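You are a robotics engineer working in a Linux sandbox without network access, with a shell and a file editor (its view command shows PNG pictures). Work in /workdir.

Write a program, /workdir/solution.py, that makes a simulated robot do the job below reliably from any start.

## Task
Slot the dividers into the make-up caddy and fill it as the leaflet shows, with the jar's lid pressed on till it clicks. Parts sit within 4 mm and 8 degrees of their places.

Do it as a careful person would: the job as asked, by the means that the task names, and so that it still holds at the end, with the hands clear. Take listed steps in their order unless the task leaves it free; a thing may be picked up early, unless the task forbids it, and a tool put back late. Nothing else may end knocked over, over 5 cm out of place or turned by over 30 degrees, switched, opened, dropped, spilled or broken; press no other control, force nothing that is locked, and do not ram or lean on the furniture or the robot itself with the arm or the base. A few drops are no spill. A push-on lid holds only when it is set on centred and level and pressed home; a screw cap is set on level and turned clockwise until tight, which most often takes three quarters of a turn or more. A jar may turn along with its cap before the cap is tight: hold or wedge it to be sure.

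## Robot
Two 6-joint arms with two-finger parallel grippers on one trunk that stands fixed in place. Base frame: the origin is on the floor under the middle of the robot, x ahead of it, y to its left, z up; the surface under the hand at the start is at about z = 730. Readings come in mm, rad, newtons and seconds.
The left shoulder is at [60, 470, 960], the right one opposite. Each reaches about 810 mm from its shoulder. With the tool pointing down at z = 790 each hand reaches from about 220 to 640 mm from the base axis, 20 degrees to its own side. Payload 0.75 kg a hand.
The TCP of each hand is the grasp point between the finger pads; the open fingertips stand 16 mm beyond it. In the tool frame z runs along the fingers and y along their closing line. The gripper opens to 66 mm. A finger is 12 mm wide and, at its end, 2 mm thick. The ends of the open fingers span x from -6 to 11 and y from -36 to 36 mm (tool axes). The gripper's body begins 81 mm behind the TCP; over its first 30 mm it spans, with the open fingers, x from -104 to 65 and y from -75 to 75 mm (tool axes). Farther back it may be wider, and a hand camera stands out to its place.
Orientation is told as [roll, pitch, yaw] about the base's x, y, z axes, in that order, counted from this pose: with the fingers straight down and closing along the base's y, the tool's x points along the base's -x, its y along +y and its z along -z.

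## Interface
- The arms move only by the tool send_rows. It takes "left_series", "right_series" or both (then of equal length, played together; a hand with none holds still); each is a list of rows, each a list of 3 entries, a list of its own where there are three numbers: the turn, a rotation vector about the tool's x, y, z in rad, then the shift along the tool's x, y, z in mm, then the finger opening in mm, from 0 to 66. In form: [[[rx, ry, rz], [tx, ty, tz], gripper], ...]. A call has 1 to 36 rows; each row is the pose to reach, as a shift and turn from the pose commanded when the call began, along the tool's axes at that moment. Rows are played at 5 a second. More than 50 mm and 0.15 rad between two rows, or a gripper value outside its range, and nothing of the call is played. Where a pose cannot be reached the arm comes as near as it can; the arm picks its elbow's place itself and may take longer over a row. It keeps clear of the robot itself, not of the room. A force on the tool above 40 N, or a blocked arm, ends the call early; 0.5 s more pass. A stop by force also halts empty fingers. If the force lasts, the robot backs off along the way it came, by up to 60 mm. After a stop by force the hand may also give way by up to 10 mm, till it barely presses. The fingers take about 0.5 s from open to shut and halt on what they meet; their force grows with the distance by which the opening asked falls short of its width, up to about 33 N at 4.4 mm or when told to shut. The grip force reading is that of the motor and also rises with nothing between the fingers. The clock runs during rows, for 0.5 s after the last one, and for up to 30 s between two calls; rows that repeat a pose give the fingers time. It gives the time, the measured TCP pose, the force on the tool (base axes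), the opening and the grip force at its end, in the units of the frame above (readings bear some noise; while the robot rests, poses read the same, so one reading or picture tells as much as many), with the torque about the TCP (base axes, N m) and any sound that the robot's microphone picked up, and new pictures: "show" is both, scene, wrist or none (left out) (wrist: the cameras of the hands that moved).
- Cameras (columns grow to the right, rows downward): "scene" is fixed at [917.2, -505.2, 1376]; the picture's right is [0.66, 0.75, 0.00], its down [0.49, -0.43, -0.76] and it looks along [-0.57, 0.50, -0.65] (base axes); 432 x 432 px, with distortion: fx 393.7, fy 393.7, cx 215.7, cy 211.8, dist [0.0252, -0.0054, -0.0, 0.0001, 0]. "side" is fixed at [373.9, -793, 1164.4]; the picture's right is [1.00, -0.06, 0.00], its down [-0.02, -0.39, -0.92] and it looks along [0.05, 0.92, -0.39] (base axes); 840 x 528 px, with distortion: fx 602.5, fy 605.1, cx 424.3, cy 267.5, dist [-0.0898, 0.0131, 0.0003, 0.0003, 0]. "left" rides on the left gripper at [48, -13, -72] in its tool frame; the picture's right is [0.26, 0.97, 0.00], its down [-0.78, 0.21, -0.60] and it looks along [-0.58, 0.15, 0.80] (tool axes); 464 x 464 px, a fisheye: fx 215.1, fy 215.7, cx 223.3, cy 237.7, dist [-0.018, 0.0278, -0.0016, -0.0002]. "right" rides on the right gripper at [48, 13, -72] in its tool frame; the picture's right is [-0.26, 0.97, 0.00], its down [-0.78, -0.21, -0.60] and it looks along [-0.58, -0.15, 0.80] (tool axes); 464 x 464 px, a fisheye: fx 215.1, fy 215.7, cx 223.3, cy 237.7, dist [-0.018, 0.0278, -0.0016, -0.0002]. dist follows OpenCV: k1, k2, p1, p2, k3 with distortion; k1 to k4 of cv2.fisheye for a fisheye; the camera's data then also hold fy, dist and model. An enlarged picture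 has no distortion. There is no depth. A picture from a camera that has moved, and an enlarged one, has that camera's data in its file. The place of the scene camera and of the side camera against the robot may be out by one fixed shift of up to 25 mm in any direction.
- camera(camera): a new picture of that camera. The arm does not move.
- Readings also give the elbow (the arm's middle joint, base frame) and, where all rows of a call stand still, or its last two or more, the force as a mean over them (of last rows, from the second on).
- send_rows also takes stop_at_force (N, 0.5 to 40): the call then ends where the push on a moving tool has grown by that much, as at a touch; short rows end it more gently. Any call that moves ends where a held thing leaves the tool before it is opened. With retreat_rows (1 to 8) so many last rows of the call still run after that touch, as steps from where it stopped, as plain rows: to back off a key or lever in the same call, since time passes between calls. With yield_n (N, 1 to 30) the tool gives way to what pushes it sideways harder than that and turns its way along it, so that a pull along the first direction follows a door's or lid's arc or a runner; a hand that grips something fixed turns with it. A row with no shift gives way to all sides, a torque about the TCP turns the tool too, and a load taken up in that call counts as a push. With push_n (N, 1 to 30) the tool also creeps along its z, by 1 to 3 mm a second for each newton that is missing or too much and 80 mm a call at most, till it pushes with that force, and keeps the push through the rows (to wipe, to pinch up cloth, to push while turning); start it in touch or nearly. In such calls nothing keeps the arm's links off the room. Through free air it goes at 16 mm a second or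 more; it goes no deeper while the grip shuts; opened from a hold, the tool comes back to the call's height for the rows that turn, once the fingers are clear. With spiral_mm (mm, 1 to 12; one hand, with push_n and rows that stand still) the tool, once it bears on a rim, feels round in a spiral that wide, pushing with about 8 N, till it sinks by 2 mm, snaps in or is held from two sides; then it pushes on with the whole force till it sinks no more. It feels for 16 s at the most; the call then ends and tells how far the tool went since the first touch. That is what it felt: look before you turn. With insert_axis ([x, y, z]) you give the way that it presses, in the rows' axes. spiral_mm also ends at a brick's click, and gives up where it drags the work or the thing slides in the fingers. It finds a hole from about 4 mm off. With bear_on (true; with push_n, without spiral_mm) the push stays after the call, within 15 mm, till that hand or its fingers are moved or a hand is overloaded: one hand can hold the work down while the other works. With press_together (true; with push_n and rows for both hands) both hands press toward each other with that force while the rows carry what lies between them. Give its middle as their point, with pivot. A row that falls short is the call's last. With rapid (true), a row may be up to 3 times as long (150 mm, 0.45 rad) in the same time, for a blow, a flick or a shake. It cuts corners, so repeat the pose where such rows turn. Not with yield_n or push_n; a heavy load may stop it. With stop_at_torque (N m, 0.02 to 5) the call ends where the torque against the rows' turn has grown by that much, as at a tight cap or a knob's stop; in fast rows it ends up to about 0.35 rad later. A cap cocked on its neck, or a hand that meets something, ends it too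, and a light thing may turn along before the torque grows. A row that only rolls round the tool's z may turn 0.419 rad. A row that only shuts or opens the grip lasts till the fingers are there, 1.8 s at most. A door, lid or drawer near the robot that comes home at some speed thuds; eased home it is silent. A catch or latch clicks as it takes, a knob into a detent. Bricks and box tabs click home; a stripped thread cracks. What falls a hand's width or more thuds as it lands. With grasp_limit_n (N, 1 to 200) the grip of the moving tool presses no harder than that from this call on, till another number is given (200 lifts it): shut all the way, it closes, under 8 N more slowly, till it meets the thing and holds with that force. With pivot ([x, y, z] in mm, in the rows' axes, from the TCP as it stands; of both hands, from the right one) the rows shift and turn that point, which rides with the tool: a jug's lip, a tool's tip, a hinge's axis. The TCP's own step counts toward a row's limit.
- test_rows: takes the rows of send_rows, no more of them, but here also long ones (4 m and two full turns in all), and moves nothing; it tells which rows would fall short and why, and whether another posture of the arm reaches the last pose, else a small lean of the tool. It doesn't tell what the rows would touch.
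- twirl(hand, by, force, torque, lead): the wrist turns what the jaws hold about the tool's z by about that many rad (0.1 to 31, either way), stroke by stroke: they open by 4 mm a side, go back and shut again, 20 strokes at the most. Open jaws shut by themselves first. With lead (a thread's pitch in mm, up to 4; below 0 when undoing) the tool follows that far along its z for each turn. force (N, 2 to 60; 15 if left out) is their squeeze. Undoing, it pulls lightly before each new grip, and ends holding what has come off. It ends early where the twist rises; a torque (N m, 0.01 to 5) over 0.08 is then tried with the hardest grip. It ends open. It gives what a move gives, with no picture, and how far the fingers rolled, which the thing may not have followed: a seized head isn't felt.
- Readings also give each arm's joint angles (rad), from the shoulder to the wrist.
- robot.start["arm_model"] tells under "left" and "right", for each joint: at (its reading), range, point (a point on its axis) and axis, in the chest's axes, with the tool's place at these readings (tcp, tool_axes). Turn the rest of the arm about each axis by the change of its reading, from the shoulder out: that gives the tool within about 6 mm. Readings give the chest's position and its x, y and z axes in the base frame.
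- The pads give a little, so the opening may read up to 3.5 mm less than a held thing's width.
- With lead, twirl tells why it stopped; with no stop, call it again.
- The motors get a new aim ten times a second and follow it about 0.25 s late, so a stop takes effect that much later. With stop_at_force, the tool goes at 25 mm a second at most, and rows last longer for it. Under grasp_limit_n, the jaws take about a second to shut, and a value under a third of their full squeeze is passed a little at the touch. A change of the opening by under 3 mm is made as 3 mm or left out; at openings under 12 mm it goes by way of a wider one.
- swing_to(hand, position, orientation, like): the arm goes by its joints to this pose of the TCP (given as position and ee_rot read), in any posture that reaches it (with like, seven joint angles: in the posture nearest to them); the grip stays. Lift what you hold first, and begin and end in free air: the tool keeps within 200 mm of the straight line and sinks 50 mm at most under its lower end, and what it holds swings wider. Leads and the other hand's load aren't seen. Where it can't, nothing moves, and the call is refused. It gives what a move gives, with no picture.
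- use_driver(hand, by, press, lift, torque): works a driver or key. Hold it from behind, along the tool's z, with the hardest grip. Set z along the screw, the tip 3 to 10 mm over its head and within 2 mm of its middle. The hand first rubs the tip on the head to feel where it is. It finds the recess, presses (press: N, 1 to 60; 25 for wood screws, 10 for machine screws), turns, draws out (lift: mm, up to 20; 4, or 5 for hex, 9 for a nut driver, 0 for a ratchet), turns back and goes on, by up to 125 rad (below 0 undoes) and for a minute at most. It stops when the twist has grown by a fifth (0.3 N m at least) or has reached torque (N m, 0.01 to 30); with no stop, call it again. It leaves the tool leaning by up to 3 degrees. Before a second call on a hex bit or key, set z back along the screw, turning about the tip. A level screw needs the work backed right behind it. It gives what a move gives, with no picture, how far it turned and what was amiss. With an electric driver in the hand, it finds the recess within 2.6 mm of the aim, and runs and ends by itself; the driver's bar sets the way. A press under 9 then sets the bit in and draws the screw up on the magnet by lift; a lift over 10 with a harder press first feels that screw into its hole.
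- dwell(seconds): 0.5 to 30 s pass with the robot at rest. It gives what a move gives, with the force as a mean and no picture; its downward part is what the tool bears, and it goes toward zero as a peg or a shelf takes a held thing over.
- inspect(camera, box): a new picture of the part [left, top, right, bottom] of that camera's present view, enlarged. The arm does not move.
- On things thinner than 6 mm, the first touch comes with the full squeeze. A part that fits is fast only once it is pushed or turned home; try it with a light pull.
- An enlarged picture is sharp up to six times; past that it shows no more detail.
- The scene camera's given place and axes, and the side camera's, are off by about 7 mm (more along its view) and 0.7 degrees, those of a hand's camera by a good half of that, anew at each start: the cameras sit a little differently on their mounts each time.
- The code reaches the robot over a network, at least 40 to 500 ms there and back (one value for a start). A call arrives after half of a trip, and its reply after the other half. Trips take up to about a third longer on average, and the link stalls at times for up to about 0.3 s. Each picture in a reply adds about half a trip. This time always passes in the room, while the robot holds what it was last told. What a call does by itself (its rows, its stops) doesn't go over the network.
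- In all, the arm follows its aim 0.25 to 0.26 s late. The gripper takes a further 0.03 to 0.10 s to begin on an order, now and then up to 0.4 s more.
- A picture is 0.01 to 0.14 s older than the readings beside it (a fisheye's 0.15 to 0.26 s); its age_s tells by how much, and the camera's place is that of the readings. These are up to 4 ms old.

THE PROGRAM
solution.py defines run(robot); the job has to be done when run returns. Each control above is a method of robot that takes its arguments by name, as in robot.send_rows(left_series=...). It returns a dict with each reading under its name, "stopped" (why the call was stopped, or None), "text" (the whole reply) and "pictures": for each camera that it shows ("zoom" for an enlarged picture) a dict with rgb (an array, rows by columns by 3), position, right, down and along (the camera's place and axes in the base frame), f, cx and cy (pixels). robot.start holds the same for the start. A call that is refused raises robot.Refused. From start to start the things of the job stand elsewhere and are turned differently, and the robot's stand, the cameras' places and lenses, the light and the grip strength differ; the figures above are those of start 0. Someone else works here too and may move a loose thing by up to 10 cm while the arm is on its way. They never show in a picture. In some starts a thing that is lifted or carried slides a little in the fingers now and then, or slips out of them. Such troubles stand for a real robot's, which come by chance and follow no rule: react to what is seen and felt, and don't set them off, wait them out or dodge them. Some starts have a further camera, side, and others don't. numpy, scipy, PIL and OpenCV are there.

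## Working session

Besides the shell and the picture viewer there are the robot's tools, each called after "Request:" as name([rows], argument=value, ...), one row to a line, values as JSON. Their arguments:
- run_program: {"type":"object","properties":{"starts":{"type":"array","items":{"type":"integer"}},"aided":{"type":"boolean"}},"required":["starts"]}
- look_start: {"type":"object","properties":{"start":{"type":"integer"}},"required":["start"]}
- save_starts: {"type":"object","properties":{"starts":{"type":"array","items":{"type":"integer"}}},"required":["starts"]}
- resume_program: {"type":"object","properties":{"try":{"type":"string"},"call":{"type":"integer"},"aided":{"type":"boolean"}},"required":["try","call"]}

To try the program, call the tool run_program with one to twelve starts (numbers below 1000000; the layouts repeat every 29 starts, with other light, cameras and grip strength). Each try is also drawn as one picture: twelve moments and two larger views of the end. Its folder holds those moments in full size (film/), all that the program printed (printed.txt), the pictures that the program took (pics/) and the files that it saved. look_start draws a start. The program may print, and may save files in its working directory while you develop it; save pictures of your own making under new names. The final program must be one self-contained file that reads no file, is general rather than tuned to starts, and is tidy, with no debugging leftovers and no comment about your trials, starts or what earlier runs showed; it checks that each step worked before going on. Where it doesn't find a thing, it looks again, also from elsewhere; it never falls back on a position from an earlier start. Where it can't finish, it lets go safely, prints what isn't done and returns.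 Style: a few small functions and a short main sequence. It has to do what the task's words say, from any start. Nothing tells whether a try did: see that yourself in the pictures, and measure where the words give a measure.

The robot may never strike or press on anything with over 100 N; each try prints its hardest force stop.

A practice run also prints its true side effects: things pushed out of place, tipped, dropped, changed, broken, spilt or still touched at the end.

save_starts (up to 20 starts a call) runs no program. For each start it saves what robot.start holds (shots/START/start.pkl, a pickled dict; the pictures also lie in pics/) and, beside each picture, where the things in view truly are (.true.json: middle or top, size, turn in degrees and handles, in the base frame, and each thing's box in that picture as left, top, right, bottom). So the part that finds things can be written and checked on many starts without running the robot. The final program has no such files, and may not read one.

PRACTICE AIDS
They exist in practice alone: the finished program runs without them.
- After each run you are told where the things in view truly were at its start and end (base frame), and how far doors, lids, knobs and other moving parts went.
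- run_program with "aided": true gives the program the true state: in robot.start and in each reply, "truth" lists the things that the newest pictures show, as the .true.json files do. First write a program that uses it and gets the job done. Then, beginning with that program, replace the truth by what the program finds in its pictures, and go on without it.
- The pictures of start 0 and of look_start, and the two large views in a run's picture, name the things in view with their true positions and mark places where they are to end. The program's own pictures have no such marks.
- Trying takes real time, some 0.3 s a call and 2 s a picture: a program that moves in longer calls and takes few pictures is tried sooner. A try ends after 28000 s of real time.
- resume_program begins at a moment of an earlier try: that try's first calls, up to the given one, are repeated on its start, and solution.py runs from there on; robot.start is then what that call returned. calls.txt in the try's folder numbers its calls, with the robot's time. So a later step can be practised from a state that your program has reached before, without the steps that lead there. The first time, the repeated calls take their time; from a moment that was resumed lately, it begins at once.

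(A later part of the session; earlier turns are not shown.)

```bash
cd /workdir; ls; wc -l solution.py; ls runs | tail -15
```

```text
dev
pics
runs
shots
solution.py
src
start0
view
1697 solution.py
024_start364
024_start365
024_start370
025_start377
025_start379
025_start382
025_start385
025_start386
025_start389
025_start392
025_start394
025_start397
025_start400
025_start403
025_start404
```

```bash
cd /workdir; sed -n 1,420p solution.py
```

```text
"""Builds the make-up caddy in the leaflet's order, guided by the two hand cameras.

All poses are 4x4 matrices in mm. The parts' shapes are fitted to the edges in the
pictures; this gives where the parts are and where the hands truly are.
"""
import copy
import itertools
import time
from collections import namedtuple
from contextlib import suppress
from functools import cache, cached_property

import cv2
import numpy as np
from numpy.linalg import norm
from scipy.linalg import block_diag
from scipy.spatial import ConvexHull
from scipy.spatial.transform import Rotation

DEG = np.pi / 180
UP = np.array([0.0, 0.0, 1.0])
DOWN = np.diag([-1.0, 1.0, -1.0, 1.0])
DICE = np.random.default_rng(0)


# ---------------------------------------------------------------- poses

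def pose(rot=np.eye(3), at=(0, 0, 0)):
    """One pose, or a stack of them."""
    matrix = np.zeros(np.broadcast_shapes(np.shape(rot)[:-2], np.shape(at)[:-1]) + (4, 4))
    matrix[..., :3, :3], matrix[..., :3, 3], matrix[..., 3, 3] = rot, at, 1
    return matrix


def vector(*parts):
    return np.stack(np.broadcast_arrays(*parts), -1).astype(float)


def turn(x=0.0, y=0.0, z=0.0):
    angles = vector(x, y, z)
    return pose(Rotation.from_rotvec(angles.reshape(-1, 3)).as_matrix().reshape(angles.shape + (3,)))


def shift(x=0.0, y=0.0, z=0.0):
    return pose(at=vector(x, y, z))


def inverse(matrix):
    return np.linalg.inv(matrix)


def apply(matrix, points):
    origin = matrix[..., None, :3, 3] if np.ndim(points) > 1 else matrix[..., :3, 3]
    return points @ np.swapaxes(matrix[..., :3, :3], -1, -2) + origin


def nudged(matrix, step):
    """The pose after a shift step[:3] and a turn step[3:] about its own origin."""
    return pose((turn(*step.T[3:]) @ matrix)[..., :3, :3], matrix[..., :3, 3] + step[..., :3])


def offset(start, end):
    """The step that nudges start into end."""
    rot = Rotation.from_matrix(end[:3, :3] @ start[:3, :3].T)
    return np.r_[end[:3, 3] - start[:3, 3], rot.as_rotvec()]


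def unit(vectors):
    return vectors / (norm(vectors, axis=-1, keepdims=True) + 1e-12)


def spread(mm, degrees, frame=np.eye(4)):
    """The covariance of a pose, from its standard deviations along a frame's axes."""
    axes = np.kron(np.eye(2), frame[:3, :3])
    return axes @ np.diag(np.r_[np.ones(3) * mm, np.ones(3) * degrees * DEG] ** 2) @ axes.T


# ---------------------------------------------------------------- solids

def along_lines(lines, step):
    """Evenly spaced points on line segments, and the lines' directions there."""
    spans = lines[:, 1] - lines[:, 0]
    counts = np.round(norm(spans, axis=1) / step).astype(int)
    which = np.repeat(np.arange(len(lines)), counts)
    share = (np.arange(len(which)) - (np.cumsum(counts) - counts)[which] + 0.5) / counts[which]
    return lines[which, 0] + share[:, None] * spans[which], unit(spans)[which]


class Block:
    """A convex solid with flat faces."""

    def __init__(self, corners, colour):
        self.corners, self.colour = np.unique(np.array(corners, float), axis=0), colour
        planes = np.unique(ConvexHull(self.corners).equations.round(6), axis=0)
        self.normals, self.levels = planes[:, :3], planes[:, 3]
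        on = np.abs(self.corners @ self.normals.T + self.levels) < 0.01
        pairs = itertools.combinations(range(len(on)), 2)
        self.lines = self.corners[[[a, b] for a, b in pairs if (on[a] & on[b]).sum() > 1], :]

    def gap(self, points):
        return (self.normals @ points.T + self.levels[:, None]).max(0)

    def hit(self, eye, rays):
        """Where rays enter the solid (inf for a miss), and the surface normals there."""
        slope = self.normals @ rays.T + 1e-12
        depth = -(self.normals @ eye + self.levels)[:, None] / slope
        entries = np.where(slope < 0, depth, -np.inf)
        enter, leave = entries.max(0), np.where(slope > 0, depth, np.inf).min(0)
        return np.where((0 < enter) & (enter < leave), enter, np.inf), self.normals[entries.argmax(0)]

    def outline(self, eye, step):
        return along_lines(self.lines, step)


class Drum:
    """An upright cylinder or cut cone."""

    def __init__(self, r0, z0, r1, z1, colour, x=0.0, y=0.0):
        self.rings, self.colour, self.axis = ((r0, z0), (r1, z1)), colour, np.array([x, y, 0.0])
        self.z0, self.z1, self.taper = z0, z1, (r1 - r0) / (z1 - z0)
        self.waist = r0 - self.taper * z0
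        self.corners = np.vstack([self.ring(r, z, np.arange(4) * np.pi / 2) for r, z in self.rings])

    def ring(self, radius, z, angles):
        return self.axis + np.stack([radius * np.cos(angles), radius * np.sin(angles), z + 0 * angles], 1)

    def gap(self, points):
        x, y, z = (points - self.axis).T
        side = (np.hypot(x, y) - self.waist - self.taper * z) / np.hypot(1, self.taper)
        return np.maximum(side, np.maximum(self.z0 - z, z - self.z1))

    def hit(self, eye, rays):
        eye, (x, y, z) = eye - self.axis, rays.T
        wide = self.waist + self.taper * eye[2]
        a = x * x + y * y - (self.taper * z) ** 2 + 1e-12
        b = eye[0] * x + eye[1] * y - wide * self.taper * z
        root = b * b - a * (eye[0] ** 2 + eye[1] ** 2 - wide ** 2)
        depth = (-b - np.sqrt(np.abs(root))) / a
        level = eye[2] + depth * z
        normals = unit(np.stack([eye[0] + depth * x, eye[1] + depth * y,
                                 -self.taper * (self.waist + self.taper * level)], 1))
        depth[(root < 0) | (depth < 0) | (level < self.z0) | (level > self.z1)] = np.inf
        for (radius, end), facing in zip(self.rings, (-1, 1)):
            if facing * (eye[2] - end) > 0:
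                far = (end - eye[2]) / (z + 1e-12)
                on = (far > 0) & (np.hypot(eye[0] + far * x, eye[1] + far * y) < radius)
                depth[on], normals[on] = far[on], facing * UP
        return depth, normals

    def outline(self, eye, step):
        pieces = []
        for radius, z in self.rings:
            angles = np.linspace(0, 2 * np.pi, int(2 * np.pi * radius / step) + 3, endpoint=False)
            pieces.append((self.ring(radius, z, angles), self.ring(1, 0, angles + np.pi / 2) - self.axis))
        x, y, z = eye - self.axis
        grazing = (self.waist + self.taper * z) / (np.hypot(x, y) + 1e-9)
        if abs(grazing) < 1:
            angles = np.arctan2(y, x) + np.arccos(grazing) * np.array([-1, 1])
            pieces.append(along_lines(np.stack([self.ring(r, z, angles) for r, z in self.rings], 1), step))
        return [np.vstack(part) for part in zip(*pieces)]


def box(xs, ys, zs, colour):
    return Block(list(itertools.product(xs, ys, zs)), colour)


def plate(outline, ys, colour):
    return Block([(x, y, z) for x, z in outline for y in ys], colour)


def lathe(colour, *profile):
    """Drums along a profile of (radius, height) points."""
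    return [Drum(*low, *high, colour) for low, high in zip(profile, profile[1:]) if high[1] > low[1]]


class Thing:
    """A rigid body: its solids, where it is believed to be, and how sure that is."""

    clicked, setbacks = False, 0

    def __init__(self, name, solids, at=np.eye(4)):
        self.name, self.solids, self.pose, self.cov = name, solids, at, spread(1, 1)
        corners = np.vstack([solid.corners for solid in solids])
        self.low, self.high = corners.min(0), corners.max(0)
        self.middle, self.radius = (self.low + self.high) / 2, norm(self.high - self.low) / 2
        self.bounds = np.array(list(itertools.product(*zip(self.low, self.high))))
        self.core = 0.4 * self.middle + 0.6 * self.bounds

    def centre(self):
        return apply(self.pose, self.middle)

    def passes(self, share, least):
        """Whether enough of its edges were found. Less is asked after each setback with it."""
        return share > least - 0.07 * self.setbacks

    def moved(self, at, cov=None):
        twin = copy.copy(self)
        twin.pose, twin.cov = at, cov
        return twin

    @cached_property
    def skin(self):
        """Scattered points on the surface in random order, their normals and their colours."""
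        found = []
        for eye in self.middle + 3 * self.radius * unit(DICE.normal(size=(40, 3))):
            rays = unit(DICE.uniform(self.low, self.high, (40, 3)) - eye)
            depth, colours, normals, _ = trace([self.moved(pose())], eye, rays)
            found.append(np.stack([eye + depth[:, None] * rays, normals, colours], 1)[depth < np.inf])
        return DICE.permutation(np.vstack(found)).transpose(1, 0, 2)

    @cached_property
    def feelers(self):
        """Points that stand for the thing in tests for collisions."""
        points = np.vstack([solid.corners for solid in self.solids]
                           + [solid.outline(UP, 4)[0] for solid in self.solids] + [self.skin[0]])
        return points[np.unique(points // (5 + self.radius / 9), axis=0, return_index=True)[1]]

    def corners(self):
        return apply(self.pose, self.bounds)


def clearance(points, things, limit=20.0):
    """The least gap between each set of points and any of the things, up to a limit."""
    columns = np.ascontiguousarray(points.reshape(-1, 3).T)
    gaps = np.full(columns.shape[1], limit)
    for thing in things:
        low, high = thing.corners().min(0) - limit, thing.corners().max(0) + limit
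        near = np.flatnonzero(((columns > low[:, None]) & (columns < high[:, None])).all(0))
        local = (columns.T[near] - thing.pose[:3, 3]) @ thing.pose[:3, :3]
        for solid in thing.solids if len(near) else ():
            gaps[near] = np.minimum(gaps[near], solid.gap(local))
    return gaps.reshape(points.shape[:-1]).min(-1)


def trace(things, eye, rays):
    """For each ray: the depth, colour, normal and identity of the first solid that it meets."""
    depth, which = np.full(len(rays), np.inf), np.zeros(len(rays), int)
    colours, normals = np.full(rays.shape, 90.0), np.zeros(rays.shape)
    for thing in things:
        towards = thing.centre() - eye
        clear = towards @ towards - thing.radius ** 2
        near = np.flatnonzero(rays @ towards > np.sqrt(clear)) if clear > 0 else np.arange(len(rays))
        rot = thing.pose[:3, :3]
        local_eye, local_rays = (eye - thing.pose[:3, 3]) @ rot, rays[near] @ rot
        for solid in thing.solids if len(near) else ():
            far, facing = solid.hit(local_eye, local_rays)
            first = far < depth[near]
            hits = near[first]
            depth[hits], colours[hits], which[hits] = far[first], solid.colour, id(solid)
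            normals[hits] = facing[first] @ rot.T
    return depth, colours, normals, which


def heights(points, ground):
    """How far points are above the things under them. The robot's trunk, which overhangs the table, bears nothing."""
    sky, ground = 1e5 * UP, [thing for thing in ground if thing.name != "trunk"]
    lines = (points - sky).reshape(-1, 3)
    return np.minimum(trace(ground, sky, unit(lines))[0] - norm(lines, axis=1), 1000).reshape(points.shape[:-1])


def dropped(thing, poses, ground):
    """The poses, raised or lowered till the thing rests on what is under it."""
    return shift(z=-heights(apply(poses, thing.feelers), ground).min(-1)) @ poses


# ---------------------------------------------------------------- the kit

PURPLE, BEECH, PINE, WALNUT = (172, 149, 186), (240, 200, 150), (240, 195, 130), (160, 100, 68)
WHITE, BLACK, GREY, GOLD, RED = (255, 245, 248), (28, 24, 26), (112, 105, 100), (210, 140, 50), (220, 55, 45)
MINT, TEAL, YELLOW, PINK = (188, 215, 196), (80, 192, 198), (250, 195, 70), (235, 140, 160)
BLUE, SKY, COPPER, SILVER, OAK = (108, 168, 235), (185, 208, 245), (205, 110, 75), (235, 226, 232), (215, 150, 95)
ROSE, LACQUER = (300, 200, 212), (48, 39, 40)
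LID = np.array([(28, 0), (28, 11.5), (26.5, 13), (9, 13), (9, 25), (7, 27)])
JAR = lathe(WHITE, (25.5, 0), (27, 1.5), (27, 24)) + lathe(SKY, (27, 24), (27, 48)) + lathe(WHITE, (27, 48), (27, 52))
WELLS = [(14.5, 14.5), (-14.5, 14.5), (14.5, -14.5), (-14.5, -14.5)]

SHAPES = {
    "table": [box((-700, 700), (-200, 560), (-40, -10), BEECH)],
    "trunk": [box((-200, 178), (-610, 610), (775, 833), (60, 60, 60))],
    "board": [box((-360, 360), (-160, 160), (-10, -0.2), BEECH), box((-358, 358), (-158, 158), (-0.2, 0), PURPLE)],
    "socket": [Drum(14, 0, 14, 35, OAK, 325, 115)],
    "rack": [box((x + 3.2 * s, x + 9 * s), (y - 8, y + 8), (0, 12), OAK)
             for x in (-218, -268, -318) for y in (-55, 55) for s in (-1, 1)],
    "leaflet": [Block([(x, y + d, z) for x in (-210, 210) for y, z in ((0, 0), (140, 263)) for d in (0, 3)], WHITE)],
    "tray": [box((-112, 112), (-68, 68), (0, 6), (245, 210, 148))]
    + [box((-120, 120), (68 * s, 76 * s), (0, 32), PINE) for s in (-1, 1)]
    + [box((112 * s, 120 * s), (-68, 68), (0, 32), PINE) for s in (-1, 1)],
    "short divider": [box((-71, 71), (-2.5, 2.5), (0, 18), WALNUT)]
    + [box((3.5 * s, 71 * s), (-2.5, 2.5), (18, 36), WALNUT) for s in (-1, 1)],
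    "handle divider": [box(xs, (-3, 3), (0, 18), WALNUT) for xs in ((-115, -41), (-35, 35), (41, 115))]
    + [box((-115, 115), (-3, 3), (18, 36), WALNUT),
       plate([(-60, 36), (60, 36), (46, 62), (-46, 62)], (-3, 3), WALNUT),
       plate([(-46, 82), (46, 82), (46, 90), (40, 96), (-40, 96), (-46, 90)], (-3, 3), WALNUT)]
    + [box((34 * s, 46 * s), (-3, 3), (62, 82), WALNUT) for s in (-1, 1)],
    "cotton pad jar": JAR + lathe(WHITE, (24.9, 52), (24.9, 58)) + lathe((218, 210, 210), (21.9, 58), (21.9, 58.05)),
    "toner bottle": lathe(TEAL, (25.5, 0), (27, 1.5), (27, 88), (13, 98)) + lathe(WHITE, (13, 98), (13, 116.5), (11.5, 118)),
    "brush stand": lathe((130, 160, 135), (27, 0), (28, 1), (28, 53)) + lathe((150, 180, 155), (28, 53), (25, 56))
    + lathe(MINT, (25, 56), (25, 56.1)) + lathe((40, 65, 45), (7, 56.1), (7, 56.2)),
    "jar lid": lathe(BLUE, *LID),
    "closed jar": JAR + lathe(BLUE, *LID + (0, 52.5)),
    "blusher brush": lathe(ROSE, (6, 0), (6, 78)) + lathe(COPPER, (6.2, 78), (7.4, 100))
    + lathe((130, 80, 55), (7.4, 100), (13, 118), (10.5, 130), (5, 135)),
    "cold cream jar": lathe(PINK, (25, 0), (27.2, 2), (27.2, 42)) + lathe(SILVER, (27.5, 42), (27.5, 56), (25.5, 58)),
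    "cologne bottle": lathe(YELLOW, (23.5, 0), (26, 2.5), (26, 14)) + lathe(WHITE, (26, 14), (26, 40.3))
    + lathe(YELLOW, (26, 40.3), (26, 49.5), (20.5, 57.5), (8.5, 60), (8.5, 63)) + lathe(BLACK, (13, 62.5), (13, 82), (11, 84)),
    "lipstick holder": [box((-29, 29), (-29, 29), (0, 52), WHITE)]
    + [Drum(10.7, 52, 10.7, 52.05, GREY, x, y) for x, y in WELLS],
    "gold lipstick": lathe(LACQUER, (10, 0), (10, 30)) + lathe(RED, (10, 30), (10, 34))
    + lathe(GOLD, (10, 34), (10, 68.5), (8.5, 70)),
}
STABLE = [name for name in SHAPES if "divider" not in name and name != "blusher brush"]


def spins(name):
    """The turns about its own axis that leave a thing's shape the same."""
    count = {"leaflet": 1, "tray": 2, "short divider": 2, "handle divider": 2, "lipstick holder": 4}.get(name, 48)
    return turn(z=np.arange(count) * 2 * np.pi / count)


def fingers(opening):
    """The pointed ends of both fingers, in the tool frame."""
    corners = [*itertools.product((-1.7, 8.2), (0.2, 2), [15.9]), *itertools.product((-19, 18.3), (4.8, 23.3), [-34])]
    return [Block([(x, s * (y + opening / 2), z) for x, y, z in corners], BLACK) for s in (-1, 1)]


def palm(opening, side):
    """The rest of the gripper, in the tool frame."""
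    knuckle = [(-21, -33), (20, -33), (26, -42), (26, -52), (19, -70), (-21, -70), (-29, -52), (-29, -42)]
    return [plate(knuckle, (s * (opening / 2 + 5), s * (opening / 2 + 29)), BLACK) for s in (-1, 1)] + [
        box((-28, 28), (-76, 76), (-97, -70), BLACK), box((-36, 26), (-26, 26), (-215, -97), BLACK),
        plate([(-36, -105), (-36, -135), (-75, -135), (-115, -114), (-104, -92)], (-22, 22), BLACK),
        box((28, 65), (side * -26, 0), (-94, -69), BLACK)]


# ---------------------------------------------------------------- fitting shapes to pictures

TONES = np.array([[0.2, 0.35, 0.1], [0.8, -0.8, 0.0], [0.4, 0.4, -0.8]], np.float32)
SHADOWS = (0.68, 1, 1.47)


class Match(namedtuple("Match", "share count cov")):
    """The share of a body's edges that a fit has found, their number, and the body's new covariance."""

    @property
    def worth(self):
        return self.share * min(self.count / 70, 1)


def brightened(rgb):
    gain = 225 / max(np.percentile(rgb[::4, ::4], 99), 10)
    return rgb if gain < 1.2 else cv2.bilateralFilter(cv2.convertScaleAbs(rgb, alpha=gain), 7, 9 * gain, 2)


class View:
    """A picture, its lens, the camera's believed pose, the things that ride in its frame, and the side light."""

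    def __init__(self, picture, at, cov, riders=(), light=(0, 0, 0)):
        self.rgb, self.pose, self.cov, self.riders, self.light = brightened(picture["rgb"]), at, cov, riders, light
        self.focal = np.array([picture["f"], picture.get("fy", picture["f"])])
        self.middle = np.array([picture["cx"], picture["cy"]]) - 0.5
        self.fisheye = picture.get("model") == "fisheye"
        self.angles = np.linspace(0, 1.45, 3000)
        self.radii = np.tan(self.angles)
        if self.fisheye:
            self.radii = self.angles * np.polyval([*picture["dist"][::-1], 1], self.angles ** 2)

    def project(self, points):
        local = (points - self.pose[:3, 3]) @ self.pose[:3, :3]
        off = np.hypot(local[..., 0], local[..., 1]) + 1e-9
        radius = np.interp(np.arctan2(off, local[..., 2]), self.angles, self.radii)
        return self.middle + self.focal * local[..., :2] * (radius / off)[..., None]

    def rays(self, pixels):
        flat = (pixels - self.middle) / self.focal
        angle = np.interp(norm(flat, axis=-1, keepdims=True), self.radii, self.angles)
        return np.concatenate([unit(flat) * np.sin(angle), np.cos(angle)], -1) @ self.pose[:3, :3].T

    def shows(self, pixels, margin=4):
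        size = np.array(self.rgb.shape[1::-1])
        inside = ((pixels > margin) & (pixels < size - 1 - margin)).all(-1)
        return inside & (norm(pixels - self.middle, axis=-1) < 1.12 * self.focal[0] - margin) if self.fisheye else inside

    def sample(self, image, pixels):
        return cv2.remap(image, pixels.astype(np.float32), None, cv2.INTER_LINEAR, borderMode=cv2.BORDER_REPLICATE)

    def surfaces(self, things, pixels):
        things = things + [rider.moved(self.pose @ rider.pose) for rider in self.riders]
        return trace(things, self.pose[:3, 3], self.rays(pixels.reshape(-1, 2)))

    def shaded(self, colours, normals):
        return np.minimum(colours * (0.59 + 0.41 * normals @ UP + (normals @ self.light).clip(0))[..., None], 255)

    def expect(self, things, pixels):
        """The depth, shaded colour and solid that each pixel should show."""
        depth, colours, normals, which = self.surfaces(things, pixels)
        return depth, self.shaded(colours, normals), which


def side_light(views, things):
    """The direction and strength of the light that falls on upright faces from one side."""
    pixels, samples = vector(*np.mgrid[0:len(views[0].rgb):3, 0:len(views[0].rgb):3]), []
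    for view in views:
        _, colours, normals, _ = view.surfaces(things, pixels)
        brightness = view.sample(view.rgb, pixels).sum(-1).ravel() / colours.sum(1)
        pale = view.shows(pixels).ravel() & (colours.sum(1) > 300)
        if pale.any():
            samples += list(np.c_[normals[:, :2], brightness / np.median(brightness[pale])][pale & (normals[:, 2] < 0.2)])
    x, y, brightness = np.reshape(samples, (-1, 3)).T
    return np.linalg.lstsq(vector(x, y, 1), brightness, rcond=None)[0] * (2, 2, 0)


class Edges:
    """The edges that some things should show in a view, and the picture's contrast across each."""

    def __init__(self, view, things, others, reach):
        eye, pieces = view.pose[:3, 3], []
        for index, thing in enumerate(things):
            local_eye = apply(inverse(thing.pose), eye)
            step = max(5 * norm(local_eye - thing.middle) / view.focal[0], thing.radius / 25)
            for solid in thing.solids:
```

```bash
cd /workdir; cat > dev/measure25.py <<'EOF'
import numpy as np, itertools
D = """377: 518,66;515,-10;517,28,-92;485,104,88;471,119;500,118;471,90;499,89;556,104;556,104;549,-48;552,28;483,30;477,-47
379: 487,125;498,50;493,88,-82;450,157,9;433,170;437,141;465,145;461,174;519,168;518,167;537,17;529,94;458,84;469,7
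382: 448,-10;441,-85;444,-47,-96;418,29,85;432,13;434,42;403,16;406,44;489,25;489,25;473,-127;480,-49;410,-43;401,-120
385: 483,69;490,-6;486,32,-85;446,104,96;429,116;434,89;459,120;462,91;516,110;516,110;528,-41;523,36;452,29;458,-47
386: 541,68;500,5;520,36,-123;531,118,-124;535,98;551,122;511,115;527,139;592,81;592,80;509,-45;550,18;489,57;449,-7
389: 488,-7;481,-83;484,-44,-95;455,34,-4;469,18;440,22;442,49;471,47;527,28;526,28;512,-124;522,-47;449,-41;442,-117
392: 420,111;425,35;423,73,-86;384,143,4;396,159;398,131;368,158;371,129;454,152;454,151;463,2;459,77;386,72;393,-5
394: 379,-15;379,-91;378,-53,-90;343,25,-179;358,10;329,10;358,39;329,38;416,23;415,23;414,-129;415,-53;344,-53;343,-129
397: 419,88;423,12;421,50,-87;383,125,94;399,112;367,138;397,139;370,109;452,129;451,129;460,-23;457,50;386,48;390,-27
400: 426,87;431,12;428,49,-86;389,125,96;405,112;377,108;373,138;403,141;457,128;458,128;468,-24;464,54;393,47;397,-28
403: 459,23;440,-50;449,-14,-105;434,67,-16;443,50;451,77;424,84;417,57;505,49;504,49;466,-96;485,-25;416,-3;395,-79
404: 408,85;411,9;409,47,-88;372,122,4;386,109;356,135;358,107;385,137;442,122;442,123;447,-28;447,47;375,47;377,-31"""
for line in D.splitlines():
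    s, rest = line.split(": ")
    P = [list(map(float, p.split(","))) for p in rest.split(";")]
    o = np.mean([p[:2] for p in P[:3]], 0); a = np.radians(P[2][2])
    R = np.array([[np.cos(a), np.sin(a)], [-np.sin(a), np.cos(a)]])
    L = [R @ (np.array(p[:2]) - o) for p in P]
    e = {}
    e["shortA"] = np.linalg.norm(L[0]-(-38,0)); e["shortB"] = np.linalg.norm(L[1]-(38,0))
    e["holder"] = np.linalg.norm(L[3]-(-76,-35.5))
    wells = [np.array((-76+x,-35.5+y)) for x in (-14.5,14.5) for y in (-14.5,14.5)]
    e["lipT"] = max(min(np.linalg.norm(l-w) for w in wells) for l in L[4:8])
    e["stand"] = np.linalg.norm(L[8]-(-76,35.5)); e["brush"] = np.linalg.norm(L[9]-(-76,35.5))
    e["jar"] = np.linalg.norm(L[10]-(76,35.5)); e["toner"] = np.linalg.norm(L[11]-(0,35.5))
    e["cologne"] = np.linalg.norm(L[12]-(0,-35.5)); e["cream"] = np.linalg.norm(L[13]-(76,-35.5))
    t = (P[3][2]-P[2][2]+45)%90-45
    print(s, " ".join(f"{k}={v:.1f}" for k,v in e.items()), "holderturn", t, "MAX %.1f" % max(e.values()))
EOF
python3 dev/measure25.py; ls runs/025_start400; cat runs/025_start400/printed.txt
```

```text
377 shortA=0.0 shortB=0.3 holder=1.7 lipT=2.5 stand=1.8 brush=1.8 jar=1.3 toner=1.2 cologne=2.0 cream=1.6 holderturn 0.0 MAX 2.5
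379 shortA=0.5 shortB=0.1 holder=3.2 lipT=2.5 stand=1.8 brush=1.2 jar=1.4 toner=1.8 cologne=1.4 cream=1.0 holderturn 1.0 MAX 3.2
382 shortA=0.6 shortB=0.7 holder=3.1 lipT=4.4 stand=1.5 brush=1.5 jar=1.4 toner=2.1 cologne=1.2 cream=0.8 holderturn 1.0 MAX 4.4
385 shortA=0.5 shortB=0.4 holder=1.7 lipT=2.9 stand=1.0 brush=1.0 jar=0.3 toner=1.8 cologne=1.1 cream=0.4 holderturn 1.0 MAX 2.9
386 shortA=0.2 shortB=0.6 holder=1.7 lipT=2.0 stand=0.6 brush=0.9 jar=1.8 toner=1.0 cologne=2.1 cream=1.1 holderturn -1.0 MAX 2.1
389 shortA=0.4 shortB=0.5 holder=0.6 lipT=1.0 stand=0.7 brush=0.3 jar=1.2 toner=2.4 cologne=0.6 cream=0.4 holderturn 1.0 MAX 2.4
392 shortA=0.1 shortB=0.3 holder=3.9 lipT=3.1 stand=1.4 brush=1.3 jar=2.4 toner=1.8 cologne=1.9 cream=0.5 holderturn 0.0 MAX 3.9
394 shortA=0.3 shortB=0.3 holder=2.0 lipT=1.5 stand=1.8 brush=0.8 jar=0.2 toner=0.8 cologne=0.8 cream=0.2 holderturn 1.0 MAX 2.0
397 shortA=0.1 shortB=0.1 holder=1.7 lipT=2.8 stand=1.3 brush=1.9 jar=1.1 toner=1.9 cologne=0.5 cream=0.9 holderturn 1.0 MAX 2.8
400 shortA=0.4 shortB=0.6 holder=2.7 lipT=3.4 stand=1.5 brush=0.6 jar=1.0 toner=2.2 cologne=0.2 cream=1.6 holderturn 2.0 MAX 3.4
403 shortA=0.2 shortB=0.6 holder=2.1 lipT=2.7 stand=2.3 brush=1.7 jar=2.1 toner=2.5 cologne=1.8 cream=1.2 holderturn -1.0 MAX 2.7
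404 shortA=0.0 shortB=0.3 holder=0.8 lipT=1.3 stand=2.2 brush=1.2 jar=0.5 toner=2.5 cologne=1.7 cream=0.9 holderturn 2.0 MAX 2.5
calls.txt
film
film.png
pics
printed.txt
solution.py
The caddy is complete.
```

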